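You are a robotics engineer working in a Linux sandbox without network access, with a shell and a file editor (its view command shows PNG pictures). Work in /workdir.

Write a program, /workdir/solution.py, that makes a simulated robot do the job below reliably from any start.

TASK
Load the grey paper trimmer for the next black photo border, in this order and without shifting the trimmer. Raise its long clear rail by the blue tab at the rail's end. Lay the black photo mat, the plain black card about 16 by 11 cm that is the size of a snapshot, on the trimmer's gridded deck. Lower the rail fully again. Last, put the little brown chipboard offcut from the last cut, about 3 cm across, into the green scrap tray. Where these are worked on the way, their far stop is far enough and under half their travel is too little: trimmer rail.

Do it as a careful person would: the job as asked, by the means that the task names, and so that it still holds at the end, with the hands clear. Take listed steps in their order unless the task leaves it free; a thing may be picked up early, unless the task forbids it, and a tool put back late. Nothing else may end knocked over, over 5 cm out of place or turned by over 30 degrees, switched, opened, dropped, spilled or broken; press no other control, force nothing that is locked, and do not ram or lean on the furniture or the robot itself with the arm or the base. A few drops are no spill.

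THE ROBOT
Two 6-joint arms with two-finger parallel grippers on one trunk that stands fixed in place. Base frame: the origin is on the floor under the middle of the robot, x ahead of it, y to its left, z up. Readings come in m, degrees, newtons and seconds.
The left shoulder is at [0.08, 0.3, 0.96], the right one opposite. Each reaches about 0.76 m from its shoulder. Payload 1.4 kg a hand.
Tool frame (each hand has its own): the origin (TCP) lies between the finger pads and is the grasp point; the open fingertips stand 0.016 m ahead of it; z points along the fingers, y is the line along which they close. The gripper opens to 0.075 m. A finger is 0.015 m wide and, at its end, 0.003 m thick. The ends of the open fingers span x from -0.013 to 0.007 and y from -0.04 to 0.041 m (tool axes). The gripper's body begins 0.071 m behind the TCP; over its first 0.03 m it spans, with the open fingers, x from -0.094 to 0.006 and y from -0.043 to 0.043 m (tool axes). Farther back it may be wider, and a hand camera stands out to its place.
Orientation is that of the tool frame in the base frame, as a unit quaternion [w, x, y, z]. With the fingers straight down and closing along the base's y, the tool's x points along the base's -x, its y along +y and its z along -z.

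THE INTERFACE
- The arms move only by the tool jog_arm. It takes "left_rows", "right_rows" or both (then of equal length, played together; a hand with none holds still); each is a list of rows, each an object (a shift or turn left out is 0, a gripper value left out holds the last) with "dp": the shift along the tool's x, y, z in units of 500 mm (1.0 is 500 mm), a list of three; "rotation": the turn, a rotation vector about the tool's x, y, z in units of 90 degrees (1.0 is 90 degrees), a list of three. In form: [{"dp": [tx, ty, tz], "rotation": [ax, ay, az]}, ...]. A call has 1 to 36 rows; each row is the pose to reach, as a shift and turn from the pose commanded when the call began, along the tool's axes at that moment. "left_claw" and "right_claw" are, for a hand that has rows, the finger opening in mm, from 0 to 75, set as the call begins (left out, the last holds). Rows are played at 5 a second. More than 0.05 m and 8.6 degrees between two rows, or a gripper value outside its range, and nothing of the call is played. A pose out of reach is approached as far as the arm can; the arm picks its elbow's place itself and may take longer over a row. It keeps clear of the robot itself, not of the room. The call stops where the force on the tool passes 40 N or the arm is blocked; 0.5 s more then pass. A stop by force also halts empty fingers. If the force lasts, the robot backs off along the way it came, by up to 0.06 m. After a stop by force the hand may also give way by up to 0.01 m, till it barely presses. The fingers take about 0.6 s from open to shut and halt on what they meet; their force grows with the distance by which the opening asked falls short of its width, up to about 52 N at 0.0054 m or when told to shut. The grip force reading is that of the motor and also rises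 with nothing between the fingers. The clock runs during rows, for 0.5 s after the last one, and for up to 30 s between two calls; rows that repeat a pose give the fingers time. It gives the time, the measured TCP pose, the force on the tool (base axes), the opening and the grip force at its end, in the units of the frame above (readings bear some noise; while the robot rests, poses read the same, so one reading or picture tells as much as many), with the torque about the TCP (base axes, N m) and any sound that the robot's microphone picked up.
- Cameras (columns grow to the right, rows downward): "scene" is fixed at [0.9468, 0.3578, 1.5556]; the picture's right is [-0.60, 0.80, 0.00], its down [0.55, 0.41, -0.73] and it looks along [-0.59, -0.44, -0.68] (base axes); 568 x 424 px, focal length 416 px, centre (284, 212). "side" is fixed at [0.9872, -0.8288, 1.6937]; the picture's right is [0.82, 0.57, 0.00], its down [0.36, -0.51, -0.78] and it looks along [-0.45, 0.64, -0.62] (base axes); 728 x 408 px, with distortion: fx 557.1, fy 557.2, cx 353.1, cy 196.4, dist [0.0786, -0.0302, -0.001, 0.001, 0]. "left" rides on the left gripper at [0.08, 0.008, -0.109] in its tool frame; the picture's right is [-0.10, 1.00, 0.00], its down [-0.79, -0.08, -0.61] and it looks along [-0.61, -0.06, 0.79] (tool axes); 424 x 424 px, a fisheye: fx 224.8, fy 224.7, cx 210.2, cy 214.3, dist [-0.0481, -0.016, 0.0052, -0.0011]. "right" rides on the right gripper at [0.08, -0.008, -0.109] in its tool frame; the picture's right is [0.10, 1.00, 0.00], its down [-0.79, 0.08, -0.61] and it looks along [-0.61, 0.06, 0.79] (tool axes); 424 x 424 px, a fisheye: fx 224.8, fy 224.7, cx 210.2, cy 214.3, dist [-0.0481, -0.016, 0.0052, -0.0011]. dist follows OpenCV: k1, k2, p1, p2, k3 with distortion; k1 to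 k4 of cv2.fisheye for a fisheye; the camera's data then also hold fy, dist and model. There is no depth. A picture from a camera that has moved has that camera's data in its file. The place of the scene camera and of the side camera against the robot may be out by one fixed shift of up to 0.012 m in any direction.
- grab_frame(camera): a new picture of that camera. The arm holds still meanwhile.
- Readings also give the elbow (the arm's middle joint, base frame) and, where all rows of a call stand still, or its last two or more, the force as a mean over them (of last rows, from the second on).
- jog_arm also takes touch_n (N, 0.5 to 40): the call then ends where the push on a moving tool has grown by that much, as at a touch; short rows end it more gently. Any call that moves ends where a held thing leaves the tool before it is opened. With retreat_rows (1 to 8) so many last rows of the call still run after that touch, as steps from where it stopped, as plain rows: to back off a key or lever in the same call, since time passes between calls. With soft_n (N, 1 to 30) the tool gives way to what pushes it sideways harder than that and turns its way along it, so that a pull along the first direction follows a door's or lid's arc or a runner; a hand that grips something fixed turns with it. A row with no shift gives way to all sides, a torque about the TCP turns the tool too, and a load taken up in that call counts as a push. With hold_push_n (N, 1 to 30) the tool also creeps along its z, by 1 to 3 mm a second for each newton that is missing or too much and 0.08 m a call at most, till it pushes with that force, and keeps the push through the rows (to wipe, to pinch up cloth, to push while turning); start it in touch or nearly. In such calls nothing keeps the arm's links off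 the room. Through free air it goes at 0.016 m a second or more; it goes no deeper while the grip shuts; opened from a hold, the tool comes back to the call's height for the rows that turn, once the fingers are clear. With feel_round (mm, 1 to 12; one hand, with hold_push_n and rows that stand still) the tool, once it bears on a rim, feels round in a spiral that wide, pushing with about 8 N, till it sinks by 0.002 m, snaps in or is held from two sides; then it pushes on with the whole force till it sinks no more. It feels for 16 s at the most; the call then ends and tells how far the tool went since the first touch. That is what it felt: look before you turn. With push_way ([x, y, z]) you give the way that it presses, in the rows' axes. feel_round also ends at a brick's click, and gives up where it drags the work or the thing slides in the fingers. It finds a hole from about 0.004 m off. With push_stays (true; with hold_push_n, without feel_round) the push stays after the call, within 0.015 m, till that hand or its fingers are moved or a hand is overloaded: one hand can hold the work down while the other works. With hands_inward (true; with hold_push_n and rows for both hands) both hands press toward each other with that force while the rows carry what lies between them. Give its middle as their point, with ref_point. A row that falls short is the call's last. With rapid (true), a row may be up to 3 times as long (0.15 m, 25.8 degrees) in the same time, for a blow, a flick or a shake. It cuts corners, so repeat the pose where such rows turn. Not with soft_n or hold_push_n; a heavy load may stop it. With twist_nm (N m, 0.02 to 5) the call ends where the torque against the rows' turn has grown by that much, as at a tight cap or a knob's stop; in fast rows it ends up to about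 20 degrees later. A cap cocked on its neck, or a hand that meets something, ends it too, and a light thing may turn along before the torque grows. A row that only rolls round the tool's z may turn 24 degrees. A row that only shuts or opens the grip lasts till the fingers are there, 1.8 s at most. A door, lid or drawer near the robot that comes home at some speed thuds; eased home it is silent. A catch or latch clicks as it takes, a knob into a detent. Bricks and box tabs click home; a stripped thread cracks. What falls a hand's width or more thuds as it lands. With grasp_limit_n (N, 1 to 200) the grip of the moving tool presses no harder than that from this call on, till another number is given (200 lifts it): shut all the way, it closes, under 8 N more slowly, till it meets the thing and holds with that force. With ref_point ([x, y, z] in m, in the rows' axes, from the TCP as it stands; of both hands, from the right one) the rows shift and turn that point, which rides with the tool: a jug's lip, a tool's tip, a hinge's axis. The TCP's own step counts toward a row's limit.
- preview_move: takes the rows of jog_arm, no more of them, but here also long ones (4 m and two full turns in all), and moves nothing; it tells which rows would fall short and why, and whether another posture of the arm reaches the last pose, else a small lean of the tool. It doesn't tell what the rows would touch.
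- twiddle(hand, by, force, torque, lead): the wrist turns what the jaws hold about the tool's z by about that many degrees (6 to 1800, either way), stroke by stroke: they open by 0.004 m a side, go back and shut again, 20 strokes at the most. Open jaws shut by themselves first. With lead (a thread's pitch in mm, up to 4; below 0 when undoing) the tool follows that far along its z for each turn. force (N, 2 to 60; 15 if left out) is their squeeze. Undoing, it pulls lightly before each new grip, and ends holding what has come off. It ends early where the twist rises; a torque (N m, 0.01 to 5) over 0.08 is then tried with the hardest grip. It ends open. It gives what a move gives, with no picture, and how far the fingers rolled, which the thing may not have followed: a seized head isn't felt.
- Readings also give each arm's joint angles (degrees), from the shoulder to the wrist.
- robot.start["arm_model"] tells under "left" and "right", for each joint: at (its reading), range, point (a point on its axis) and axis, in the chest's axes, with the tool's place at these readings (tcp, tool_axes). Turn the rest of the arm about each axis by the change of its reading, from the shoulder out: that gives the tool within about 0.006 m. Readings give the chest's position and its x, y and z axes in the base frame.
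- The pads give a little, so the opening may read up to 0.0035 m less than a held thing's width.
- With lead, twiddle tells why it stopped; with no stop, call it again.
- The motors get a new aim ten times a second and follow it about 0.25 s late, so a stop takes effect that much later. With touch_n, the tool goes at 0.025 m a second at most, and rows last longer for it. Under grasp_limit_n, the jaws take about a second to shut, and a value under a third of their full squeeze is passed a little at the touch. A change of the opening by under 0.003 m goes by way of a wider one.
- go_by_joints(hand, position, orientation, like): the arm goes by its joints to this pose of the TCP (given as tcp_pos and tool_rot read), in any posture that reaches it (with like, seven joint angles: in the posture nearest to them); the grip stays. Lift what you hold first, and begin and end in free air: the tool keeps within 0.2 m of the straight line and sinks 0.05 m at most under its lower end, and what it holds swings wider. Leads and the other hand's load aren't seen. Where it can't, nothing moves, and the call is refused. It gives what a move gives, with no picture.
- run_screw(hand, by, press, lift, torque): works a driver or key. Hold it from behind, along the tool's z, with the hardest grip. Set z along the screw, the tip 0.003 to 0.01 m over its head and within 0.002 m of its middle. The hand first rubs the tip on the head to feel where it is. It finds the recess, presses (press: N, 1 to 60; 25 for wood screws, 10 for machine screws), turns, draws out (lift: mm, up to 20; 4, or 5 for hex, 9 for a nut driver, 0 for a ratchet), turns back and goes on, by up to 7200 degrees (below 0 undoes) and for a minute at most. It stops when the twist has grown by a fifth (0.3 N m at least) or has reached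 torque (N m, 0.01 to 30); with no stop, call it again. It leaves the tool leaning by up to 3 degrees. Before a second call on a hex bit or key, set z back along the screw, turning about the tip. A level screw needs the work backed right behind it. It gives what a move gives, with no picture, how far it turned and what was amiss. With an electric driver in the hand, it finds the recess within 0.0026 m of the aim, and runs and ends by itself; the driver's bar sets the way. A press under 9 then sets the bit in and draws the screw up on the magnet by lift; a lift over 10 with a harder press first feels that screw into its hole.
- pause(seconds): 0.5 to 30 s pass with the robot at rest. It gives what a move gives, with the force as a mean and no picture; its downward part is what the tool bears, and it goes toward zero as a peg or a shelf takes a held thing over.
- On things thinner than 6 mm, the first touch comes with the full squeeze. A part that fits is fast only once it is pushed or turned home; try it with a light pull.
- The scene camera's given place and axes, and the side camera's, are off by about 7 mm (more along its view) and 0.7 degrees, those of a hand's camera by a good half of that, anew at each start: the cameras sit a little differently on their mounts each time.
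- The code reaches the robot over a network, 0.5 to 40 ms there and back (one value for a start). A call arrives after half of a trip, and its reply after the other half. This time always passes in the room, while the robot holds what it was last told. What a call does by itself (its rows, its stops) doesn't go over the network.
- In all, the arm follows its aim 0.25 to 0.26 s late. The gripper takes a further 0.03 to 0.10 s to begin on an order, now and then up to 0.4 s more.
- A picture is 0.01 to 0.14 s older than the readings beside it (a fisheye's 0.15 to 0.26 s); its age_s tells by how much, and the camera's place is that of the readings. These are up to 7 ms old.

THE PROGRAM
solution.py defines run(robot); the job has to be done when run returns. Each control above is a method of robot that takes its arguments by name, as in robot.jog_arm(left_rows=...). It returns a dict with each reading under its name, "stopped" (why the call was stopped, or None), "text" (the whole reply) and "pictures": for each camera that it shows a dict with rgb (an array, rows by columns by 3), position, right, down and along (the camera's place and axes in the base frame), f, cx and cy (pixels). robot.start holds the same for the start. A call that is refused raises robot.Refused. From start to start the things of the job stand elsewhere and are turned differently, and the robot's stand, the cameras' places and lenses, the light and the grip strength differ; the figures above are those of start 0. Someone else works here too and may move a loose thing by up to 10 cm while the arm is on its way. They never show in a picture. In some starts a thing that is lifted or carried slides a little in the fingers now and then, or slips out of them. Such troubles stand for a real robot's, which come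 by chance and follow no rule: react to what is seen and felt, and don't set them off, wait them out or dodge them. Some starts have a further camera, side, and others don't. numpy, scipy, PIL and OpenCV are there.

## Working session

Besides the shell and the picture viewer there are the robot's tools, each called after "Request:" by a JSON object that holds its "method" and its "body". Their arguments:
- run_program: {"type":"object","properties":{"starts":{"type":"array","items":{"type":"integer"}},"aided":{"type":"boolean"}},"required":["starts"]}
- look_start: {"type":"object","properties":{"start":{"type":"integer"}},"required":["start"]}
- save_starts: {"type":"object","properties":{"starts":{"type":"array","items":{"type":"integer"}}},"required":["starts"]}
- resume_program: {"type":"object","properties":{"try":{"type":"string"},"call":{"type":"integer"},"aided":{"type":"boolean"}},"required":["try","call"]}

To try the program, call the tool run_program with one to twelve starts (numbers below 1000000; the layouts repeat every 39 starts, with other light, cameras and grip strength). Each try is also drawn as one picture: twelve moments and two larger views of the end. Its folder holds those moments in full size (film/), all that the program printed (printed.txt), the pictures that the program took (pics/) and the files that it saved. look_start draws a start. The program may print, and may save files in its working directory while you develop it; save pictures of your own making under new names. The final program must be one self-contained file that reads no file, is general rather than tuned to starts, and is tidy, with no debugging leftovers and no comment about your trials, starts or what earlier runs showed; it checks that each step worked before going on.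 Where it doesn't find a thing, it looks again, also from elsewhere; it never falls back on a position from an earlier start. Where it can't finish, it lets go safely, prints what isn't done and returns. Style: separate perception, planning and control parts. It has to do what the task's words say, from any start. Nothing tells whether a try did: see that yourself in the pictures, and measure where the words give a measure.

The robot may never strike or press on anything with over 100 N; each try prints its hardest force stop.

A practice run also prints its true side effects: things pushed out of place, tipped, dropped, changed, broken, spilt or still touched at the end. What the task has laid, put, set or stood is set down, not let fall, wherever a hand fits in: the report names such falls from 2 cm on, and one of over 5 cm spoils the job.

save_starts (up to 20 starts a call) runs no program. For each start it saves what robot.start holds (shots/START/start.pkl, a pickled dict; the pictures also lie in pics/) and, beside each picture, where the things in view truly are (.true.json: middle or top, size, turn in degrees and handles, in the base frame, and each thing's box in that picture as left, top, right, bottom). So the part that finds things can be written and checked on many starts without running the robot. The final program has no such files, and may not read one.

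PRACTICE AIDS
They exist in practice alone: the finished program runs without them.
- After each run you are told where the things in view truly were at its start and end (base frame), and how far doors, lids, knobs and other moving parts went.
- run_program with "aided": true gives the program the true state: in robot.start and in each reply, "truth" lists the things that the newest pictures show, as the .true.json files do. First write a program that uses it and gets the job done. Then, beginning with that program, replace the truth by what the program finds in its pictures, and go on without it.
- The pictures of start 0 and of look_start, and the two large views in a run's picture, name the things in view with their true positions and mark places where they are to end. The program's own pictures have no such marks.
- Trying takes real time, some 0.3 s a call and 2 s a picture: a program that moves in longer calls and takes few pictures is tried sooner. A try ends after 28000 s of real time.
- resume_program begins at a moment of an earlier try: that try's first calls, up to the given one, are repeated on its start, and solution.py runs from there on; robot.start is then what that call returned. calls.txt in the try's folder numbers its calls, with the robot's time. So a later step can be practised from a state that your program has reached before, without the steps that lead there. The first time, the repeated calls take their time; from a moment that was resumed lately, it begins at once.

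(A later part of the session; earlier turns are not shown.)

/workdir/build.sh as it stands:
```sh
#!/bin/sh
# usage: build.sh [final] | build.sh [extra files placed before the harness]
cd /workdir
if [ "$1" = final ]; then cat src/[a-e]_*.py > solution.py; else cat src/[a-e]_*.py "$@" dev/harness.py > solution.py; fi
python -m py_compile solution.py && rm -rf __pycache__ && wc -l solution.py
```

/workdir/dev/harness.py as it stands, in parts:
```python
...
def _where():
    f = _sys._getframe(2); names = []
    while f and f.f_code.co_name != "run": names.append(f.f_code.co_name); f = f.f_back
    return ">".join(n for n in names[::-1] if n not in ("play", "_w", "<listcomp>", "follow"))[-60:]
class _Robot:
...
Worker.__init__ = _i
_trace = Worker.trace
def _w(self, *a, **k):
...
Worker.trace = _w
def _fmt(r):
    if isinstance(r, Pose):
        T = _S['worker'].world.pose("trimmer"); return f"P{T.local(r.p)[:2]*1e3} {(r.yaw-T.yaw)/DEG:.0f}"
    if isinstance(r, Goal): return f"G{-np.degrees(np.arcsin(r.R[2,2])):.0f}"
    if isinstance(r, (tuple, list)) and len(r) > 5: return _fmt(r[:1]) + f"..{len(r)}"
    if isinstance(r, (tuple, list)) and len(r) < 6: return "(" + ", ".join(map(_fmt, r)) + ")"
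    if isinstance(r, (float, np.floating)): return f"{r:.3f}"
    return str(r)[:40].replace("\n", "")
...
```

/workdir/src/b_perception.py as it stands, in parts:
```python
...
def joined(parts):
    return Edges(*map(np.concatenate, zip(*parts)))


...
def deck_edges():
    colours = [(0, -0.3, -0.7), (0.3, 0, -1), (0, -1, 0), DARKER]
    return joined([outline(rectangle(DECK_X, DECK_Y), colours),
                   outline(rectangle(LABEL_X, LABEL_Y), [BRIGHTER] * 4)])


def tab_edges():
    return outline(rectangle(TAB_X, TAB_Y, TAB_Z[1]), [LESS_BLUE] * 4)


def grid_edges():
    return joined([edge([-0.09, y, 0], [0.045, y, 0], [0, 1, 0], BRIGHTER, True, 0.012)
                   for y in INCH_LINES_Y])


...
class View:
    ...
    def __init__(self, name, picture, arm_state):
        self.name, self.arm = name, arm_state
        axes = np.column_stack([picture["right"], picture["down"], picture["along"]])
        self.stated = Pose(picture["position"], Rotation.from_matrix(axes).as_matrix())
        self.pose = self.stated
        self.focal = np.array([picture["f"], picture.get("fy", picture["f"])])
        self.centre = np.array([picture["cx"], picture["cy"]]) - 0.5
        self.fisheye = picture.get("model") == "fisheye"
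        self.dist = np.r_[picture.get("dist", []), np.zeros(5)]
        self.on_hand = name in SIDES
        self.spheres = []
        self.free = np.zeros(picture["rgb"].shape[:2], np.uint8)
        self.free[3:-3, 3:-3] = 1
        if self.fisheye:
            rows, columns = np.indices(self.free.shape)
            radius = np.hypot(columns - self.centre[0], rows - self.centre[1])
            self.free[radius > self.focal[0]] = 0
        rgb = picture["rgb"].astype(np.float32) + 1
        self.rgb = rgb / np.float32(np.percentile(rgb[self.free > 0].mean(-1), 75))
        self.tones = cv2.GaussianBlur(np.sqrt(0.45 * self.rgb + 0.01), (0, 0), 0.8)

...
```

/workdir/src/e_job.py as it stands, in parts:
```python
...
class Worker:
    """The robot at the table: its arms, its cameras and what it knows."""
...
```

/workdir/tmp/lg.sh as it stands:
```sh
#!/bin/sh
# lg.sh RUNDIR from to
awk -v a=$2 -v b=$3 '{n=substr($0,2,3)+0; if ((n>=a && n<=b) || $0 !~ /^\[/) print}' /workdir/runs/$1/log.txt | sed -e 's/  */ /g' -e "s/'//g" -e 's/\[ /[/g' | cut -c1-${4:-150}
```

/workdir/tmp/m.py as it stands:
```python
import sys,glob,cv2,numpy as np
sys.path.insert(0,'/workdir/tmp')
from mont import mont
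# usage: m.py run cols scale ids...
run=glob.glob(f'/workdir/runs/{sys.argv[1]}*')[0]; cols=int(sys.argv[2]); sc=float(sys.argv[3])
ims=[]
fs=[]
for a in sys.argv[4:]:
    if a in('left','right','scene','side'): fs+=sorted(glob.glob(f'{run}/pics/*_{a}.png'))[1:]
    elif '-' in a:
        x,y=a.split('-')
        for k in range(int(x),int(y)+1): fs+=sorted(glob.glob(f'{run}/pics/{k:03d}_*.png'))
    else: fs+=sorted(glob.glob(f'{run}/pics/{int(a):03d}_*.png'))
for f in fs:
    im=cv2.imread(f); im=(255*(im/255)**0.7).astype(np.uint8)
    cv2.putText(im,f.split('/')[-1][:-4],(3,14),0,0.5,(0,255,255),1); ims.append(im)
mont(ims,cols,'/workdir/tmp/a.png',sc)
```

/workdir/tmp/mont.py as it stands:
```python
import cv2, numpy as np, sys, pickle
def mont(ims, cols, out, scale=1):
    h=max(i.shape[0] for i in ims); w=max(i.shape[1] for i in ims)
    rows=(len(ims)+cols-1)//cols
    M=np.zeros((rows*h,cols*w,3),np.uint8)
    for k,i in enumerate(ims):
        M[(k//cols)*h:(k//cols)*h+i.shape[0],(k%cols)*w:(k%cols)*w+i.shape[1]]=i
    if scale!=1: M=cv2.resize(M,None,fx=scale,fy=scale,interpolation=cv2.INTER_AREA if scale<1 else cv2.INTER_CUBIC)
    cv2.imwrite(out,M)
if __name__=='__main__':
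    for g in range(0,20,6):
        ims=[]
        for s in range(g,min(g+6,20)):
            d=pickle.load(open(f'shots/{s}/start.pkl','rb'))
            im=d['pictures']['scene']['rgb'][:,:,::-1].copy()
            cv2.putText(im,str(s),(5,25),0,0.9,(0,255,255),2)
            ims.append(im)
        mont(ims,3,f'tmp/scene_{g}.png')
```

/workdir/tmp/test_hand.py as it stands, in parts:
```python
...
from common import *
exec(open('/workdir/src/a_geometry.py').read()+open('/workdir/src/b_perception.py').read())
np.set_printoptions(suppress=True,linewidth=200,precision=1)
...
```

```bash
cd /workdir && ls runs && tmp/lg.sh 009_start2 0 200 170 | head -120
```

```text
003_start13
004_start0
005_start0
006_start11
006_start13
006_start2
007_start13
008_start13
008_start2
009_start2
[1 0] TRUE trimmer rail {now: -0.0}
[1 0] TRUE black photo mat {centre: [0.382, 0.127, 0.762], top_z: 0.764, yaw: -47, cz: [0, 0, 0, 0]}
[1 0] TRUE trimmer deck {top: [0.528, -0.061, 0.771], yaw: -45.0}
[1 0] TRUE chipboard offcut {centre: [0.464, 0.249, 0.761], yaw: 11.0, tilt: 0}
[1 0] TRUE green scrap tray {centre: [0.552, 0.361, 0.775], yaw: -128.0, tilt: 0}
[3 2] survey>swing_to l tip [256.7 535.4 1104.2] miss [1.3 1.3 -0.4] F [-0.8, -2.0, -3.6] w 74.9 0.0 
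[4 3] survey>swing_to r tip [256.7 -534.7 1102.2] miss [0.1 -1.5 -2.4] F [-1.3, 1.8, -5.2] w 74.9 0.1 
[6 3] absorb scene t -> t 
[6 3] absorb side t -> t 
[6 3] absorb scene t -> t 
[6 3] absorb side t -> t 
[6 3] find_trimmer => True 4.6s
[7 13] survey>look_at>travel l tip [-83.4 -6.6 117. ] miss [3. 0.5 2. ] F [-1.0, 1.6, 0.8] w 74.9 0.1 
[8 13] absorb left tmef -> tf [-15.3 6.7 -3.6]
[9 16] survey>look_at>travel l tip [-133.8 -122.3 111.6] miss [0.3 1.3 -0.9] F [4.3, -3.2, 1.0] w 74.9 0.1 
[10 16] absorb left tmef -> tf [0.4 0.1 -1.7]
[11 22] survey>look_at>travel l tip [-132.4 75.8 140.2] miss [0.4 1. -0.9] F [-6.2, 2.6, -1.7] w 74.9 0.0 
[12 22] absorb left tmef -> tf [0.9 -1.7 -0. ]
[13 26] survey>look_at>travel l tip [-204.7 67.4 89.8] miss [0.2 1.3 -1.1] F [3.1, -2.4, -1.2] w 74.9 0.1 
[14 26] absorb left tmef -> tf [0.8 -0.2 1.5]
[15 31] survey>look_at>travel l tip [-137.9 -1.7 139.7] miss [0.9 -0.8 -1.4] F [-4.1, 3.9, 0.0] w 74.9 0.1 
[16 31] absorb left tmef -> tf [0.1 0. -0.3]
[16 31] find_tray => True 1.8s
[16 31] absorb scene m -> m 
[16 31] absorb side m -> m 
[16 31] absorb left m -> m [-0.3 0.2 -0. ]
[16 31] absorb left m -> m [0.1 -0.1 -0. ]
[16 31] absorb left m -> m [0.1 0.3 0.1]
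[16 31] absorb left m -> m [-0.1 0.1 -0.1]
[16 31] absorb left m -> m [-0. -0. 0.1]
[16 31] find_mat => True 2.0s
[17 39] survey>locate_mat>look_at>travel l tip [-268.3 22. 99.2] miss [-0.2 -0.8 -0.8] F [4.4, -3.0, 0.6] w 74.9 0.0 
[18 39] absorb left tmef -> tmf [0.8 0.2 0.2]
[18 39] absorb left m -> m [0.1 -0. 0. ]
[18 39] find_mat => True 0.7s
[18 39] absorb scene e -> e 
[18 39] absorb side e -> e 
[18 39] absorb left e -> [0. 0. 0.]
[18 39] absorb left e -> e [-0.1 0.2 0. ]
[18 39] absorb left e -> e [-0. 0. -0.]
[18 39] absorb left e -> e [-0. 0. -0.]
[18 39] absorb left e -> e [-0. 0. -0.1]
[18 39] absorb left e -> e [-0. -0.1 0. ]
[18 39] find_table_edge => True 9.5s
[19 51] locate_offcut>look_at>travel l tip [-293.4 151.9 75. ] miss [-0.7 -0.6 -1.2] F [-0.2, -0.3, 1.6] w 74.9 0.0 
[20 51] absorb left tmef -> tmef [0.5 0.2 0.6]
[20 51] offcut_candidates => ((0.064, P[-267.1 173.4] 55), (0.024, P[-304.7 151.7] 95), (0.021, P[-241.2 131.5] 85)) 1.1s
[21 55] locate_offcut>look_at>travel l tip [-275. 163.4 56.1] miss [0.2 -0.5 0.1] F [-2.9, -0.6, -0.1] w 74.9 0.0 
[22 55] TRUE chipboard offcut {centre: [0.407, 0.238, 0.761], yaw: 3.0, tilt: 0}
[22 55] absorb left tmef -> tmf [0.8 0.2 0. ]
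[23 59] locate_offcut>look_at>travel l tip [-281.1 168.1 53.4] miss [-2.7 -0.3 -2.1] F [-0.6, 0.8, 0.9] w 74.9 0.0 
[24 59] absorb left tmef -> tmef [-0. 0. -0.]
[24 59] offcut_candidates => ((0.021, P[-271.4 215.4] 192)) 1.2s
[25 64] locate_offcut>look_at>travel l tip [-415.7 145.3 75.9] miss [0.3 -0.4 -0.4] F [3.8, 0.9, 0.6] w 74.9 0.0 
[26 64] absorb left tmef -> tmf [-0. 0.1 0. ]
[26 64] offcut_candidates => ((0.060, P[-300.5 125.3] 45), (0.030, P[-510.1 193.8] 165), (0.029, P[-560.4 280.4] 65)) 1.0s
[27 67] locate_offcut>look_at>travel l tip [-310.3 116.5 56.1] miss [-0.4 -1.3 0. ] F [-3.5, 0.7, -0.8] w 74.9 0.0 
[28 67] absorb left tmef -> tmf [0.3 0.1 0.1]
[29 71] locate_offcut>look_at>travel l tip [-311.9 121.6 55.9] miss [0.1 0.8 0. ] F [-1.0, 0.8, 0.8] w 74.9 0.0 
[30 71] absorb left tmef -> tmf [-0.1 -0. -0. ]
[30 71] offcut_candidates => ((0.069, P[-299.4 127.1] 45)) 1.4s
[31 76] accomplish><lambda>>locate_rail>look_at>travel l tip [-81.4 -49.2 105.8] miss [-2.4 -0.5 -1.8] F [-3.1, 2.5, -0.3] w 74.9 0.0 
[32 76] absorb left tmef -> tmf [-0.1 0.3 -0.2]
[33 81] accomplish><lambda>>locate_rail>travel l tip [46.9 -214.3 66.8] miss [-0.3 0.1 -1. ] F [0.8, 0.4, 1.1] w 74.9 0.0 
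[34 81] absorb left tmef -> tef [0.1 0.2 -1.3]
[36 81] measure_rail => 0.005 0.1s
[37 83] accomplish><lambda>>turn_rail>travel l tip [66.2 -217.4 67.1] miss [-0.4 0.5 -1. ] F [-2.6, 5.5, 1.6] w 74.9 0.0 
[38 86] accomplish><lambda>>turn_rail>grip l tip [66.4 -217.6 66.9] miss [-0.1 0.3 -1.3] F [-1.7, 5.1, 1.9] w 28.3 0.1 
[39 88] accomplish><lambda>>turn_rail>trace l tip [66.9 -216.9 8.9] miss [0.3 -0.2 0.9] F [-1.7, 4.8, 2.5] w 28.3 0.0 
[39 88] TRACE FAILED accomplish><lambda>>turn_rail
[40 88] absorb left tmef -> tf [-0.1 0.4 -0.6]
[41 91] accomplish><lambda>>turn_rail>trace l tip [65.8 -187.5 6.1] miss [-0.7 -1. -2.3] F [1.4, -4.3, -2.1] w 28.3 0.1 
[41 91] TRACE FAILED accomplish><lambda>>turn_rail
[42 92] accomplish><lambda>>turn_rail>settle l tip [65.5 -186.6 6.9] miss [-1.1 -0.1 -1.8] F [-0.3, 0.0, -1.4] w 28.3 0.0 
[43 102] accomplish><lambda>>turn_rail>trace l tip [64. 152. 385.2] miss [1. -87.9 3.8] F [-5.6, 1.6, -3.9] w 28.3 0.1 
[44 104] accomplish><lambda>>turn_rail>trace l tip [65.7 244.3 385.6] miss [1. 2.2 5.6] F [6.7, -1.6, 2.7] w 28.3 0.1 
[44 104] TRACE FAILED accomplish><lambda>>turn_rail
[45 106] accomplish><lambda>>turn_rail>grip l tip [66.4 244.8 380.4] miss [1.9 2.8 0.3] F [2.7, -0.8, 1.8] w 56.3 0.1 
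[46 109] accomplish><lambda>>turn_rail>trace l tip [-9.9 234.1 379.8] miss [0.4 0.7 1.4] F [9.7, -1.1, 3.4] w 56.3 0.1 
[46 109] TRACE FAILED accomplish><lambda>>turn_rail
[47 114] accomplish><lambda>>locate_rail>look_at>travel l tip [-82. -48.2 104.6] miss [-2.7 0.2 -2.7] F [7.0, -5.7, 0.1] w 56.3 0.1 
[48 116] accomplish><lambda>>locate_rail>look_at>grip l tip [-82.9 -48.9 104.1] miss [-3.9 -0.2 -3.5] F [3.1, -1.4, -0.2] w 74.9 0.1 
[49 116] TRUE trimmer rail {now: 98.6}
[49 116] TRUE trimmer deck {top: [0.528, -0.062, 0.771], yaw: -45.0}
[49 116] absorb left tmef -> tmef [-0.7 0.1 -0.5]
[50 120] accomplish><lambda>>locate_rail>travel l tip [-33.6 226.5 379.5] miss [0.5 -0. -0.8] F [2.7, -0.3, -0.8] w 74.9 0.0 
[51 120] absorb left tmef -> f [0. -0. -0.]
[53 120] measure_rail => 1.719 0.3s
[54 126] accomplish>mat_lies_on_deck>locate_mat>look_at>travel l tip [-271.2 24.6 98.8] miss [-3. -0.2 -1. ] F [1.5, -0.1, -0.4] w 74.9 0.1 
[55 126] Traceback (most recent call last):
 File "solution.py", line 1663, in run
 try: _run(_Robot(robot))
 ~~~~^^^^^^^^^^^^^^^
 File "solution.py", line 1581, in run
 accomplish(worker, *remaining[0][1:])
 ~~~~~~~~~~^^^^^^^^^^^^^^^^^^^^^^^^^^^
 File "solution.py", line 1564, in accomplish
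 if is_done(worker):
 ~~~~~~~^^^^^^^^
 File "solution.py", line 1497, in mat_lies_on_deck
 locate_mat(worker)
 ~~~~~~~~~~^^^^^^^^
 File "solution.py", line 1372, in locate_mat
 views = worker.look_at(point, 0.25, 5 * DEG)
 File "solution.py", line 1336, in look_at
 return [self.glance()]
 ~~~~~~~~~~~^^
 File "solution.py", line 1324, in glance
 view.confirmed = self.world.absorb(view, names)
 ~~~~~~~~~~~~~~~~~^^^^^^^^^^^^^
 File "solution.py", line 1626, in _a
 r = _absorb(self, view, names)
 File "solution.py", line 461, in absorb
 while fit := self.fit(view, names):
 ~~~~~~~~^^^^^^^^^^^^^
 File "solution.py", line 454, in fit
 bodies = {name: self.edges_of(name, view) for name in names}
 ~~~~~~~~~~~~~^^^^^^^^^^^^
 File "solution.py", line 441, in edges_of
 edges = joined([deck_edges()] + [tab_edges()] * (self.rail_angle == 0)
```

View /workdir/start0/pics/000_scene.png

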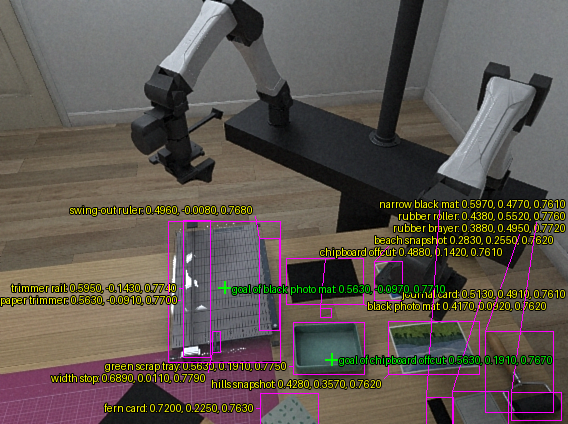

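```bash
cd /workdir && python - <<'E'
import re
p='src/b_perception.py'; s=open(p).read()
s=s.replace("""            edges = joined([deck_edges()] + [tab_edges()] * (self.rail_angle == 0)
                           + [grid_edges()] * view.on_hand)
""","""            edges = joined([deck_edges()] + [tab_edges()] * bool(self.rail_angle == 0)
                           + [grid_edges()] * view.on_hand)
""")
s=s.replace("        self.spheres = []\n","        self.spheres, self.confirmed = [], []\n")
open(p,'w').write(s)
p='dev/harness.py'; s=open(p).read()
a=s.index("_trace = Worker.trace"); b=s.index("def _fmt")
s=s[:a]+s[b:]
s=s.replace('''names[::-1] if n not in ("play", "_w", "<listcomp>", "follow"))[-60:]''','''names[::-1] if n not in ("play", "_w", "<listcomp>", "follow", "accomplish", "<lambda>", "advance_mat", "mat_lies_on_deck", "offcut_lies_in_tray"))[-40:]''')
open(p,'w').write(s)
E
./build.sh
```

```text
1660 solution.py
```

Request:
{"method": "run_program", "body": {"starts": [2,13], "aided": true}}

```text
start 2: the program ran to its end; ended at 435 s after 193 calls; force stops 0; side effects: none; picture: runs/010_start2/film.png
truly, at the start (base frame, m): trimmer rail middle [0.56, -0.108, 0.774], turned to -0.0 degrees (shut 0.0, open 100.0); black photo mat middle [0.382, 0.127, 0.762], its own corners [[0.287, 0.148, 0.76], [0.396, 0.031, 0.76], [0.477, 0.106, 0.76], [0.368, 0.223, 0.76]], 100% lying open; trimmer deck top [0.528, -0.061, 0.771], turned -45.0 degrees; chipboard offcut middle [0.464, 0.249, 0.761], turned 11.0 degrees; green scrap tray middle [0.552, 0.361, 0.775], turned -128.0 degrees; hills snapshot middle [0.392, 0.392, 0.762], its own corners [[0.304, 0.415, 0.76], [0.405, 0.302, 0.76], [0.481, 0.37, 0.76], [0.38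, 0.483, 0.76]], 100% lying open; beach snapshot middle [0.247, 0.29, 0.762], its own corners [[0.157, 0.301, 0.76], [0.271, 0.202, 0.76], [0.338, 0.279, 0.76], [0.224, 0.378, 0.761]], 100% lying open; rubber brayer middle [0.353, 0.531, 0.772], turned -42.0 degrees; journal card middle [0.477, 0.527, 0.761], its own corners [[0.415, 0.515, 0.76], [0.471, 0.464, 0.76], [0.54, 0.539, 0.76], [0.483, 0.59, 0.76]], 100% lying open; paper trimmer middle [0.528, -0.055, 0.77], turned -45.0 degrees; narrow black mat middle [0.562, 0.513, 0.761], its own corners [[0.48, 0.446, 0.76], [0.501, 0.426, 0.76], [0.644, 0.579, 0.76], [0.623, 0.599, 0.76]], 100% lying open; swing-out ruler middle [0.461, 0.027, 0.768], turned to 0.0 degrees (shut 0.0, open 90.0); rubber roller middle [0.403, 0.587, 0.776], turned to -0.1 degrees (shut 0.0, open 360.0); fern card middle [0.685, 0.26, 0.763], its own corners [[0.635, 0.221, 0.76], [0.708, 0.201, 0.763], [0.735, 0.3, 0.762], [0.662, 0.319, 0.76]], 100% lying open; width stop middle [0.654, 0.046, 0.779], slid to 0.0 (shut 0.0, open 0.09); black feather die-cut middle [0.758, 0.263, 0.763], turned -25.0 degrees
truly, at the end (base frame, m): trimmer rail middle [0.709, 0.042, 0.97], turned to 99.0 degrees (shut 0.0, open 100.0); black photo mat middle [0.343, 0.048, 0.762], its own corners [[0.247, 0.064, 0.76], [0.362, -0.047, 0.76], [0.438, 0.032, 0.76], [0.324, 0.143, 0.76]], 100% lying open; trimmer deck top [0.528, -0.062, 0.771], turned -45.0 degrees; chipboard offcut middle [0.464, 0.249, 0.761], turned 11.0 degrees; green scrap tray middle [0.552, 0.361, 0.775], turned -128.0 degrees; swing-out ruler middle [0.461, 0.026, 0.768], turned to 0.0 degrees (shut 0.0, open 90.0); beach snapshot middle [0.247, 0.29, 0.762], its own corners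 [[0.157, 0.301, 0.76], [0.271, 0.202, 0.76], [0.338, 0.279, 0.76], [0.224, 0.378, 0.761]], 100% lying open; paper trimmer middle [0.528, -0.056, 0.77], turned -45.0 degrees; width stop middle [0.654, 0.046, 0.779], slid to 0.0 (shut 0.0, open 0.09); hills snapshot middle [0.392, 0.392, 0.762], its own corners [[0.304, 0.415, 0.76], [0.405, 0.302, 0.76], [0.481, 0.37, 0.76], [0.38, 0.483, 0.76]], 100% lying open
truly, parts that move: trimmer rail turns from 0 (shut) to 100 (open) degrees: -0 at the start, -0 to 99 on the way, 99 at the end; swing-out ruler turns from 0 (shut) to 90 (open) degrees: 0 at the start, 0 to 0 on the way, 0 at the end; rubber roller turns from 0 (shut) to 360 (open) degrees: -0.1 at the start, -0.1 to -0.1 on the way, -0.1 at the end; width stop slides from 0 (shut) to 90 (open) mm: 0 at the start, 0 to 0 on the way, 0 at the end
Not done: lay the mat on the deck
Not done: lower the rail
Not done: put the offcut into the tray
Stopped because the fingers missed the mat

start 13: the program ran to its end; ended at 842 s after 389 calls; force stops 0; side effects: none; picture: runs/010_start13/film.png
truly, at the start (base frame, m): trimmer rail middle [0.631, -0.037, 0.774], turned to -0.0 degrees (shut 0.0, open 100.0); black photo mat middle [0.453, 0.198, 0.762], its own corners [[0.358, 0.219, 0.76], [0.467, 0.102, 0.76], [0.547, 0.177, 0.76], [0.438, 0.294, 0.76]], 100% lying open; trimmer deck top [0.599, 0.009, 0.771], turned -45.0 degrees; chipboard offcut middle [0.65, 0.259, 0.761], turned 72.0 degrees; green scrap tray middle [0.601, 0.356, 0.775], turned 138.0 degrees; beach snapshot middle [0.318, 0.361, 0.762], its own corners [[0.227, 0.372, 0.76], [0.342, 0.272, 0.76], [0.409, 0.349, 0.76], [0.294, 0.449, 0.761]], 100%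 lying open; hills snapshot middle [0.463, 0.463, 0.762], its own corners [[0.375, 0.485, 0.76], [0.476, 0.373, 0.76], [0.552, 0.441, 0.76], [0.45, 0.554, 0.76]], 100% lying open; swing-out ruler middle [0.532, 0.098, 0.768], turned to 0.0 degrees (shut 0.0, open 90.0); rubber brayer middle [0.424, 0.601, 0.772], turned -42.0 degrees; journal card middle [0.548, 0.598, 0.761], its own corners [[0.486, 0.585, 0.76], [0.542, 0.534, 0.76], [0.61, 0.61, 0.76], [0.554, 0.661, 0.76]], 100% lying open; paper trimmer middle [0.598, 0.015, 0.77], turned -45.0 degrees; fern card middle [0.756, 0.331, 0.763], its own corners [[0.706, 0.291, 0.76], [0.779, 0.272, 0.763], [0.805, 0.37, 0.762], [0.732, 0.39, 0.76]], 100% lying open; rubber roller middle [0.474, 0.658, 0.776], turned to -0.1 degrees (shut 0.0, open 360.0); narrow black mat middle [0.633, 0.583, 0.761], its own corners [[0.551, 0.516, 0.76], [0.572, 0.497, 0.76], [0.715, 0.65, 0.76], [0.694, 0.67, 0.76]], 100% lying open; width stop middle [0.725, 0.117, 0.779], slid to 0.0 (shut 0.0, open 0.09); black feather die-cut middle [0.828, 0.334, 0.763], turned -25.0 degrees
truly, at the end (base frame, m): trimmer rail middle [0.631, -0.038, 0.774], turned to 0.1 degrees (shut 0.0, open 100.0); black photo mat middle [0.595, 0.005, 0.772], its own corners [[0.617, 0.1, 0.773], [0.499, -0.008, 0.769], [0.573, -0.089, 0.77], [0.691, 0.018, 0.773]], 100% lying open; trimmer deck top [0.599, 0.008, 0.771], turned -45.0 degrees; chipboard offcut middle [0.602, 0.354, 0.765], turned 101.0 degrees; green scrap tray middle [0.601, 0.356, 0.775], turned 138.0 degrees; rubber brayer middle [0.424, 0.601, 0.772], turned -42.0 degrees; rubber roller middle [0.474, 0.658, 0.776], turned to -0.1 degrees (shut 0.0, open 360.0)
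truly, parts that move: trimmer rail turns from 0 (shut) to 100 (open) degrees: -0 at the start, -0 to 99.9 on the way, 0.1 at the end; swing-out ruler turns from 0 (shut) to 90 (open) degrees: 0 at the start, 0 to 0 on the way, 0 at the end; rubber roller turns from 0 (shut) to 360 (open) degrees: -0.1 at the start, -0.1 to -0.1 on the way, -0.1 at the end; width stop slides from 0 (shut) to 90 (open) mm: 0 at the start, 0 to 0 on the way, 0 at the end; embosser lever turns from -9 (shut) to 0 (open) degrees: -9 at the start, -9 to -9 on the way, -9 at the end; tape runner cover turns from 0 (shut) to 105 (open) degrees: -0 at the start, -0 to -0 on the way, -0 at the end; top paper chest drawer slides from 0 (shut) to 335 (open) mm: 0 at the start, 0 to 0 on the way, 0 at the end; second paper chest drawer slides from 0 (shut) to 335 (open) mm: -0 at the start, -0 to -0 on the way, -0 at the end
Not done: put the offcut into the tray
Stopped because the fingers missed the offcut
```

```bash
cd /workdir && grep -n "SETBACK\|plan_\|TRUE black" runs/010_start2/log.txt | cut -c1-150 | head -50; tmp/lg.sh 010_start2 56 75 150 | grep -v absorb
```

```text
2:[  1     0]    TRUE black photo mat {'centre': [0.382, 0.127, 0.762], 'top_z': 0.764, 'yaw': -47, 'cz': [0, 0, 0, 0]}
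79:[ 48   108]    plan_slide_on_deck => None 0.0s
80:[ 48   108]    plan_pinch => None 0.0s
81:[ 48   108]    plan_pinch => ([1.2 0.9 1.2 1.3 2.2 0.5], (G52, G52, G52), (G52, G52), P[-413.6 -339.3] 44) 3.1s
82:[ 48   108]    plan_slide_to_edge => (0.000, [0.4 0.6 1.7 0.8 1.6 0.9], (G90, G90), P[-209.8  -88.5] 180) 3.6s
92:[ 58   140]    TRUE black photo mat {'centre': [0.319, 0.028, 0.762], 'top_z': 0.764, 'yaw': -44, 'cz': [-1, -1, 0, 0]}
96:[ 58   140]    plan_slide_on_deck => None 0.0s
97:[ 58   140]    plan_pinch => ([1.2 0.9 1.2 1.2 2.2 0.5], (G52, G52, G52), (G52, G52), P[-412.9 -338.1] 44) 3.4s
105:[ 66   156]    TRUE black photo mat {'centre': [0.329, 0.037, 0.785], 'top_z': 0.81, 'yaw': -43, 'cz': [46, 45, 0, 0]}
108:[ 68   160]    TRUE black photo mat {'centre': [0.341, 0.05, 0.762], 'top_z': 0.764, 'yaw': -42, 'cz': [0, 0, 0, 0]}
110:[ 68   160] SETBACK the fingers missed the mat
117:[ 72   168]    plan_slide_on_deck => None 0.0s
118:[ 72   168]    plan_pinch => None 0.0s
119:[ 72   168]    plan_pinch => ([1.2 0.9 1.2 1.3 2.2 0.5], (G52, G52, G52), (G52, G52), P[-412.3 -338.5] 44) 4.4s
120:[ 72   168]    plan_slide_to_edge => (0.000, [0.8 0.7 1.5 0.9 1.6 0. ], (G90, G90), P[-209.8  -88.6] 180) 4.9s
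130:[ 82   193]    TRUE black photo mat {'centre': [0.322, 0.029, 0.762], 'top_z': 0.764, 'yaw': -45, 'cz': [-1, -1, 0, 0]}
134:[ 82   193]    plan_slide_on_deck => None 0.0s
135:[ 82   193]    plan_pinch => ([1.2 0.9 1.2 1.2 2.2 0.5], (G52, G52, G52), (G52, G52), P[-411.7 -337.4] 44) 3.5s
143:[ 90   210]    TRUE black photo mat {'centre': [0.331, 0.038, 0.785], 'top_z': 0.81, 'yaw': -43, 'cz': [46, 45, 0, 0]}
146:[ 92   214]    TRUE black photo mat {'centre': [0.341, 0.048, 0.762], 'top_z': 0.764, 'yaw': -43, 'cz': [0, 0, 0, 0]}
148:[ 92   214] SETBACK the fingers missed the mat
155:[ 96   222]    plan_slide_on_deck => None 0.0s
156:[ 96   222]    plan_pinch => None 0.0s
157:[ 96   222]    plan_pinch => ([1.2 1.  1.2 1.3 2.2 0.5], (G52, G52, G52), (G52, G52), P[-411.4 -337.6] 44) 2.6s
158:[ 96   222]    plan_slide_to_edge => (0.000, [0.8 0.7 1.5 0.9 1.6 0. ], (G90, G90), P[-209.9  -88.5] 180) 3.0s
168:[106   245]    TRUE black photo mat {'centre': [0.319, 0.029, 0.762], 'top_z': 0.764, 'yaw': -45, 'cz': [-1, -1, 0, 0]}
172:[106   245]    plan_slide_on_deck => None 0.0s
173:[106   245]    plan_pinch => ([1.2 0.9 1.2 1.2 2.2 0.5], (G52, G52, G52), (G52, G52), P[-411.1 -336.7] 44) 3.8s
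182:[115   264]    TRUE black photo mat {'centre': [0.33, 0.039, 0.785], 'top_z': 0.81, 'yaw': -43, 'cz': [45, 45, 0, 0]}
185:[117   268]    TRUE black photo mat {'centre': [0.34, 0.05, 0.762], 'top_z': 0.764, 'yaw': -43, 'cz': [0, 0, 0, 0]}
187:[117   268] SETBACK the fingers missed the mat
194:[121   276]    plan_slide_on_deck => None 0.0s
195:[121   276]    plan_pinch => None 0.0s
196:[121   276]    plan_pinch => ([1.2 0.9 1.2 1.3 2.2 0.5], (G52, G52, G52), (G52, G52), P[-410.7 -336.8] 44) 3.4s
197:[121   276]    plan_slide_to_edge => (0.000, [0.8 0.7 1.5 0.9 1.6 0. ], (G90, G90), P[-209.9  -88.5] 180) 3.8s
207:[131   300]    TRUE black photo mat {'centre': [0.321, 0.029, 0.762], 'top_z': 0.764, 'yaw': -45, 'cz': [-1, -1, 0, 0]}
211:[131   300]    plan_slide_on_deck => None 0.0s
212:[131   300]    plan_pinch => ([1.2 0.9 1.2 1.3 2.2 0.5], (G52, G52, G52), (G52, G52), P[-410.3 -336.3] 44) 3.2s
220:[139   316]    TRUE black photo mat {'centre': [0.334, 0.042, 0.782], 'top_z': 0.804, 'yaw': -44, 'cz': [39, 39, 0, 0]}
223:[141   321]    TRUE black photo mat {'centre': [0.342, 0.048, 0.762], 'top_z': 0.764, 'yaw': -44, 'cz': [0, 0, 0, 0]}
225:[141   321] SETBACK the fingers missed the mat
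232:[145   328]    plan_slide_on_deck => None 0.0s
233:[145   328]    plan_pinch => None 0.0s
234:[145   328]    plan_pinch => ([1.2 0.9 1.2 1.3 2.2 0.5], (G52, G52, G52), (G52, G52), P[-410.1 -336.4] 44) 3.9s
235:[145   328]    plan_slide_to_edge => (0.000, [ 0.8  0.7  1.5  0.9  1.6 -0. ], (G90, G90), P[-209.8  -88.5] 180) 4.4s
245:[155   353]    TRUE black photo mat {'centre': [0.32, 0.029, 0.762], 'top_z': 0.764, 'yaw': -44, 'cz': [-1, -1, 0, 0]}
249:[155   353]    plan_slide_on_deck => None 0.0s
250:[155   353]    plan_pinch => ([1.2 0.9 1.2 1.2 2.2 0.5], (G52, G52, G52), (G52, G52), P[-410.  -335.9] 44) 2.3s
258:[163   369]    TRUE black photo mat {'centre': [0.329, 0.038, 0.786], 'top_z': 0.811, 'yaw': -44, 'cz': [46, 46, 0, 0]}
261:[165   373]    TRUE black photo mat {'centre': [0.344, 0.051, 0.762], 'top_z': 0.764, 'yaw': -45, 'cz': [0, 0, 0, 0]}
[56 137] locate_mat>look_at>travel l tip [-240.4 -85.4 100.8] miss [1.3 -1.3 1.2] F [1.5, -0.9, -0.3] w 0.0 0.0 
[57 140] locate_mat>look_at>grip l tip [-240.3 -85.1 100.9] miss [1.4 -1.1 1.3] F [1.0, -2.0, -1.2] w 74.9 0.1 
[58 140] TRUE black photo mat {centre: [0.319, 0.028, 0.762], top_z: 0.764, yaw: -44, cz: [-1, -1, 0, 0]}
[58 140] find_mat => True 0.6s
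[58 140] plan_slide_on_deck => None 0.0s
[58 140] plan_pinch => ([1.2 0.9 1.2 1.2 2.2 0.5], (G52, G52, G52), (G52, G52), P[-412.9 -338.1] 44) 3.4s
[59 146] carry_mat>grip l tip [-240.2 -85.2 101.3] miss [1.5 -1.2 1.5] F [0.5, -1.6, -0.6] w 66.8 0.2 
[60 148] carry_mat>travel l tip [-210.3 -120.9 55. ] miss [0.6 0.1 -0.8] F [-0.4, 6.4, 0.2] w 66.8 0.0 
[62 151] carry_mat>trace l tip [-210.6 -123.5 12.5] miss [0.1 -0.6 -0.4] F [-2.4, 5.7, 1.7] w 66.8 0.0 
[64 153] carry_mat>trace l tip [-212.6 -99.4 -6.1] miss [-1.7 -0.1 -1.3] F [1.1, -4.9, -2.9] w 66.8 0.1 
[65 156] carry_mat>trace l tip [-210.4 -83. 59.4] miss [1. -0.6 -2.3] F [-0.2, -3.1, -1.1] w 66.8 0.1 
[66 156] TRUE black photo mat {centre: [0.329, 0.037, 0.785], top_z: 0.81, yaw: -43, cz: [46, 45, 0, 0]}
[67 160] carry_mat>grip l tip [-209.8 -81.6 62.8] miss [1.5 0.6 1.2] F [0.4, -2.3, -1.1] w 0.0 0.0 
[68 160] TRUE black photo mat {centre: [0.341, 0.05, 0.762], top_z: 0.764, yaw: -42, cz: [0, 0, 0, 0]}
[68 160] SETBACK the fingers missed the mat
[69 163] back_off>nearest l tip [-208.9 -105.3 122.6] miss [0.7 -0.2 -1.8] F [-0.5, -1.4, -1.7] w 0.0 0.0 
[70 166] locate_mat>look_at>travel l tip [-243. -80.8 98.4] miss [0.4 -0.2 -1.2] F [1.7, -2.7, 1.0] w 0.0 0.1 
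[71 168] locate_mat>look_at>grip l tip [-243.1 -80.3 98.5] miss [0.4 0.3 -1.1] F [1.4, -2.9, 0.2] w 74.5 0.0 
[72 168] find_mat => True 0.6s
[72 168] plan_slide_on_deck => None 0.0s
[72 168] plan_pinch => None 0.0s
[72 168] plan_pinch => ([1.2 0.9 1.2 1.3 2.2 0.5], (G52, G52, G52), (G52, G52), P[-412.3 -338.5] 44) 4.4s
[72 168] plan_slide_to_edge => (0.000, [0.8 0.7 1.5 0.9 1.6 0. ], (G90, G90), P[-209.8 -88.6] 180) 4.9s
[73 176] slide_mat>travel l tip [-208.1 -54.6 41.7] miss [2.4 -1.3 -0.4] F [-0.4, -1.2, 0.6] w 74.5 0.1 
[75 182] slide_mat>grip l tip [-208. -54.3 41.5] miss [2.5 -1. -0.6] F [-2.1, 2.4, 0.4] w 0.0 1.6 
```

```bash
cd /workdir && grep "SETBACK\|plan_\|TRUE" runs/010_start13/log.txt | sed -e 's/  */ /g' -e "s/'//g"| cut -c1-130 | head -50
```

```text
[ 1 0] TRUE trimmer rail {now: -0.0}
[ 1 0] TRUE black photo mat {centre: [0.453, 0.198, 0.762], top_z: 0.764, yaw: -47, cz: [0, 0, 0, 0]}
[ 1 0] TRUE trimmer deck {top: [0.599, 0.009, 0.771], yaw: -45.0}
[ 1 0] TRUE chipboard offcut {centre: [0.65, 0.259, 0.761], yaw: 72.0, tilt: 0}
[ 1 0] TRUE green scrap tray {centre: [0.601, 0.356, 0.775], yaw: 138.0, tilt: 0}
[ 50 115] TRUE trimmer rail {now: 99.7}
[ 56 126] plan_slide_on_deck => None 0.0s
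[ 56 126] plan_pinch => None 0.0s
[ 56 126] plan_pinch => ([1.1 1.1 1.2 1.4 2.6 0.7], (G24, G24, G24), (G24, G24), P[-409.3 -438.9] 45) 0.7s
[ 56 126] plan_slide_to_edge => (0.000, [ 0.3 0.7 1.5 0.9 1.6 -0.9], (G90, G90), P[-209.9 -88.7] 180) 1.4s
[ 66 153] TRUE black photo mat {centre: [0.39, 0.1, 0.762], top_z: 0.764, yaw: -45, cz: [-1, -1, 0, 0]}
[ 66 153] plan_slide_on_deck => None 0.0s
[ 66 153] plan_pinch => ([1.1 1.1 1.2 1.4 2.6 0.7], (G24, G24, G24), (G24, G24), P[-409.5 -437.4] 45) 0.5s
[ 75 168] TRUE black photo mat {centre: [0.39, 0.101, 0.763], top_z: 0.765, yaw: -45, cz: [0, 0, 0, 0]}
[ 77 171] TRUE black photo mat {centre: [0.393, 0.106, 0.768], top_z: 0.783, yaw: -45, cz: [20, 19, 0, 0]}
[ 77 171] plan_carry => ((G24, G12, G14, G25), (G25, G25, G25)) 1.2s
[ 84 198] TRUE trimmer rail {now: 99.9}
[ 84 198] TRUE black photo mat {centre: [0.595, 0.005, 0.773], top_z: 0.776, yaw: -138, cz: [13, 9, 9, 13]}
[103 245] TRUE trimmer rail {now: 0.1}
[103 245] TRUE black photo mat {centre: [0.595, 0.005, 0.772], top_z: 0.774, yaw: -138, cz: [13, 9, 10, 13]}
[103 245] TRUE trimmer deck {top: [0.599, 0.008, 0.771], yaw: -45.0}
[117 270] plan_pick => ((2.465, [ 0. 1.3 0.5 1. 1.4 -0.4], G90), (3.403, [ 0.1 1.3 0.5 0.9 1.5 -0.2], G90), (3.620, [ 0. 1.3 0.5 1
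[119 276] TRUE chipboard offcut {centre: [0.59, 0.248, 0.761], yaw: 84.0, tilt: 0}
[128 286] TRUE chipboard offcut {centre: [0.552, 0.241, 0.761], yaw: 88.0, tilt: 0}
[133 293] SETBACK the fingers missed the offcut
[145 312] plan_pick => ((1.080, [0. 1. 1.1 1.1 1.6 1.7], G90))..9 1.2s
[161 338] TRUE chipboard offcut {centre: [0.551, 0.241, 0.761], yaw: 88.0, tilt: 1}
[163 340] TRUE chipboard offcut {centre: [0.551, 0.241, 0.801], yaw: 88.0, tilt: 1}
[163 340] plan_drop => (G90, G90, G90) 0.3s
[165 344] TRUE chipboard offcut {centre: [0.603, 0.353, 0.803], yaw: 102.0, tilt: 4}
[167 347] TRUE chipboard offcut {centre: [0.602, 0.354, 0.765], yaw: 101.0, tilt: 2}
[172 358] TRUE chipboard offcut {centre: [0.602, 0.354, 0.765], yaw: 101.0, tilt: 0}
[214 447] TRUE black photo mat {centre: [0.595, 0.005, 0.772], top_z: 0.774, yaw: -138, cz: [13, 10, 11, 14]}
[214 447] TRUE trimmer deck {top: [0.599, 0.009, 0.772], yaw: -45.0}
[216 453] TRUE black photo mat {centre: [0.595, 0.005, 0.772], top_z: 0.774, yaw: -138, cz: [13, 9, 10, 13]}
[216 453] TRUE trimmer deck {top: [0.599, 0.008, 0.771], yaw: -45.0}
[238 504] plan_pick => ((1.127, [-0.8 1.2 0.5 1.3 1.6 0.2], G90))..9 1.5s
[249 523] SETBACK the fingers missed the offcut
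```

```bash
cd /workdir && python tmp/m.py 010_start2 4 0.9 61 63 66 68 && cp tmp/a.png tmp/b.png; tmp/lg.sh 010_start13 117 182 150 | grep -v "absorb"; python tmp/m.py 010_start13 4 0.9 157-180
```

```text
[117 270] offcut_candidates => ((0.048, P[-139.6 216.4] 120)) 1.2s
[117 270] plan_pick => ((2.465, [0. 1.3 0.5 1. 1.4 -0.4], G90), (3.403, [0.1 1.3 0.5 0.9 1.5 -0.2], G90), (3.620, [0. 1.3 0.5 1. 1.2 -0.7], G90), (13.
[118 276] bin_offcut>travel l tip [-138. 214.5 32.5] miss [0.6 -1. -9.4] F [6.8, -0.9, -0.4] w 74.5 0.1 
[119 276] TRUE chipboard offcut {centre: [0.59, 0.248, 0.761], yaw: 84.0, tilt: 0}
[119 276] offcut_candidates => ((0.025, P[-140.7 223.8] 99)) 0.5s
[120 278] bin_offcut>grip l tip [-136. 216.4 41. ] miss [2.7 0.9 -0.8] F [1.7, 0.0, 0.2] w 34.7 0.1 
[121 280] bin_offcut>trace l tip [-137.4 225.2 9.5] miss [3.1 0.9 2.4] F [0.0, 0.4, 1.8] w 34.7 0.1 
[122 281] bin_offcut>settle l tip [-140.7 222.7 2.8] miss [-1.2 -0.3 -4.5] F [3.4, -0.6, 1.1] w 34.7 0.0 
[123 282] bin_offcut>settle l tip [-139. 223. 11.8] miss [0.6 -0.2 4.6] F [11.6, 0.2, -2.0] w 34.7 0.1 
[124 283] bin_offcut>settle l tip [-138.2 225. 11.8] miss [1.4 1.6 4.7] F [-9.3, -0.5, 0.4] w 34.7 0.0 
[125 284] bin_offcut>settle l tip [-138.1 225.1 12.2] miss [1.6 1.8 5.1] F [-10.4, -0.6, 0.8] w 34.7 0.1 
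[126 285] bin_offcut>settle l tip [-142.8 219.8 0.9] miss [-3.2 -3.3 -6.6] F [2.7, -0.4, 4.1] w 34.7 0.1 
[127 286] bin_offcut>settle l tip [-136.6 228.4 17.9] miss [3.4 5.2 11.5] F [8.0, -0.4, -1.1] w 34.7 0.0 
[128 286] TRUE chipboard offcut {centre: [0.552, 0.241, 0.761], yaw: 88.0, tilt: 0}
[129 288] bin_offcut>trace l tip [-139.4 226. 1.6] miss [1.9 1. 1.5] F [-2.0, 0.1, 1.4] w 34.7 0.1 
[130 289] bin_offcut>trace l tip [-138.2 226.5 0.9] miss [3.1 1.8 1. ] F [5.3, -1.0, 3.4] w 34.7 0.0 
[132 293] bin_offcut>grip l tip [-137.7 223.1 0.8] miss [2.9 -1.2 0.6] F [1.9, 1.0, 3.5] w 0.0 24.0 
[133 293] SETBACK the fingers missed the offcut
[134 296] back_off>nearest l tip [-155.9 213.7 62.5] miss [-2.6 -3.9 -4.6] F [8.6, -1.4, -0.6] w 0.0 24.0 
[135 298] locate_tray>look_at>travel l tip [-284.4 201.6 107.4] miss [-0.3 -0.3 -1.2] F [8.8, 1.6, 0.4] w 0.0 23.4 
[136 300] locate_tray>look_at>grip l tip [-285.3 201.6 107.5] miss [-1.2 -0.5 -1.3] F [1.7, -0.8, 0.0] w 75.1 0.1 
[139 300] find_tray => True 0.8s
[140 304] locate_offcut>look_at>travel l tip [-174. 195.6 71. ] miss [-2.1 -3.4 -4.7] F [-8.7, 1.4, -2.1] w 75.1 0.1 
[141 304] offcut_candidates => ((0.049, P[-186.1 140.6] 135), (0.024, P[-132. 247.8] 175), (0.018, P[-325. 264.8] 175)) 0.8s
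[142 308] locate_offcut>look_at>travel l tip [-195.1 132.6 53.6] miss [-0.1 -0.7 -2.5] F [11.4, -0.6, -0.1] w 75.1 0.2 
[144 312] locate_offcut>look_at>travel l tip [-198.3 135.5 53.7] miss [-1.5 0.1 -2.4] F [-4.0, 1.1, -1.2] w 75.1 0.0 
[145 312] offcut_candidates => ((0.056, P[-198.4 131.6] 135)) 1.1s
[145 312] plan_pick => ((1.080, [0. 1. 1.1 1.1 1.6 1.7], G90))..9 1.2s
[146 321] bin_offcut>travel l tip [-200.2 127.3 37.4] miss [-2.8 -3.8 -4.9] F [-1.3, -0.5, -0.2] w 75.1 0.0 
[147 321] offcut_candidates => ((0.038, P[-199.4 131.4] 132)) 0.7s
[148 324] bin_offcut>grip l tip [-200. 128. 37.7] miss [-2.7 -3.4 -4.7] F [2.0, -0.2, 0.5] w 26.9 0.0 
[149 326] bin_offcut>trace l tip [-199.6 130. 8.6] miss [-1. -0.5 1.6] F [-0.5, 0.4, 1.5] w 26.9 0.2 
[150 327] bin_offcut>settle l tip [-199.6 130.1 5. ] miss [-1.2 -0.5 -2.2] F [-3.2, 0.0, 1.4] w 26.9 0.1 
[151 328] bin_offcut>settle l tip [-200.9 131.2 4.4] miss [-2. 0.4 -2.5] F [5.5, -1.0, -1.3] w 26.9 0.1 
[152 329] bin_offcut>settle l tip [-198.6 133.5 9.1] miss [1.3 1. 2.1] F [-0.3, 0.4, -1.2] w 26.9 0.2 
[153 330] bin_offcut>settle l tip [-198.5 133.7 11. ] miss [0.4 2.6 4. ] F [0.8, 0.7, -0.9] w 26.9 0.1 
[154 331] bin_offcut>settle l tip [-202.2 132.8 5.8] miss [-2.2 -0.1 -1.4] F [-5.9, -0.6, 2.1] w 26.9 0.1 
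[155 332] bin_offcut>settle l tip [-201.4 131.2 5.1] miss [-1.4 -1.6 -2.1] F [-7.7, 0.4, -0.2] w 26.9 0.0 
[157 333] bin_offcut>trace l tip [-201.1 131.9 -0.2] miss [-1.1 -0.4 -0.2] F [-0.4, 0.0, 2.5] w 26.9 0.1 
[158 335] bin_offcut>trace l tip [-201.5 131.1 -1.6] miss [-1.7 -0.9 -1.6] F [-0.2, 0.2, 2.5] w 26.9 0.1 
[160 338] bin_offcut>grip l tip [-201.4 131.2 -1.6] miss [-1.6 -0.8 -1.6] F [-2.5, 0.2, 2.3] w 12.2 12.5 
[161 338] TRUE chipboard offcut {centre: [0.551, 0.241, 0.761], yaw: 88.0, tilt: 1}
[162 340] bin_offcut>trace l tip [-201.2 132.1 39.9] miss [-1.2 -0.8 -2.2] F [1.2, 0.2, -1.6] w 12.2 12.3 
[163 340] TRUE chipboard offcut {centre: [0.551, 0.241, 0.801], yaw: 88.0, tilt: 1}
[163 340] plan_drop => (G90, G90, G90) 0.3s
[164 344] bin_offcut>trace l tip [-241.7 249.2 40.3] miss [1.2 0.7 -1.4] F [-9.5, -2.7, -0.1] w 12.2 12.3 
[165 344] TRUE chipboard offcut {centre: [0.603, 0.353, 0.803], yaw: 102.0, tilt: 4}
[166 347] bin_offcut>trace l tip [-243. 248.8 3.4] miss [0.1 -0.1 -1.7] F [4.9, 0.9, 1.3] w 12.2 11.9 
[167 347] TRUE chipboard offcut {centre: [0.602, 0.354, 0.765], yaw: 101.0, tilt: 2}
[168 349] bin_offcut>grip l tip [-242.4 249.1 5.4] miss [0.7 0.4 0.5] F [3.6, 0.4, 0.6] w 22.4 0.1 
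[169 351] bin_offcut>trace l tip [-241. 250.3 51.3] miss [1.8 1.5 9.3] F [-4.2, -1.5, -0.6] w 22.4 0.1 
[170 356] locate_tray>look_at>travel l tip [-286.4 205.2 107. ] miss [-1.6 0.9 -1.6] F [6.9, 1.1, 0.8] w 22.4 0.0 
[171 358] locate_tray>look_at>grip l tip [-286.4 205.2 106.9] miss [-1.6 0.9 -1.7] F [1.0, -0.2, -1.5] w 74.5 0.1 
[172 358] TRUE chipboard offcut {centre: [0.602, 0.354, 0.765], yaw: 101.0, tilt: 0}
[174 358] find_tray => True 1.0s
[175 361] locate_offcut>look_at>travel l tip [-267.1 225.3 77.9] miss [0.8 2.5 0.4] F [-11.5, -1.6, -0.7] w 74.5 0.1 
[176 361] offcut_candidates => ((0.038, P[-240.1 248.5] 145), (0.027, P[-207.8 201.6] 155), (0.021, P[-329.1 128. ] 185)) 0.8s
[177 365] locate_offcut>look_at>travel l tip [-245.4 236. 52.8] miss [-0.3 -1.3 -3.6] F [-2.9, -1.2, -0.6] w 74.5 0.1 
[179 369] locate_offcut>look_at>travel l tip [-254.6 237.4 45.3] miss [-4.9 -3.5 -11.3] F [7.6, 1.0, -0.1] w 74.5 0.0 
[180 369] offcut_candidates => ((0.033, P[-239.4 252.7] 150)) 1.3s
[181 374] locate_offcut>look_at>travel l tip [-388.9 216.3 75.9] miss [0.4 -0.6 -1.4] F [4.3, 0.6, 0.0] w 74.5 0.1 
[182 374] offcut_candidates => ((0.025, P[-566.6 279.1] 65), (0.025, P[-212. 202.5] 175), (0.023, P[-562.2 298.9] 65)) 0.9sTraceback (most recent call last):
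  File "/workdir/tmp/m.py", line 17, in <module>
    mont(ims,cols,'/workdir/tmp/a.png',sc)
    ~~~~^^^^^^^^^^^^^^^^^^^^^^^^^^^^^^^^^^
  File "/workdir/tmp/mont.py", line 3, in mont
    h=max(i.shape[0] for i in ims); w=max(i.shape[1] for i in ims)
ValueError: max() iterable argument is empty
```

View /workdir/tmp/b.png

```text
The path /workdir/tmp/b.png does not exist. Please provide a valid path.
```

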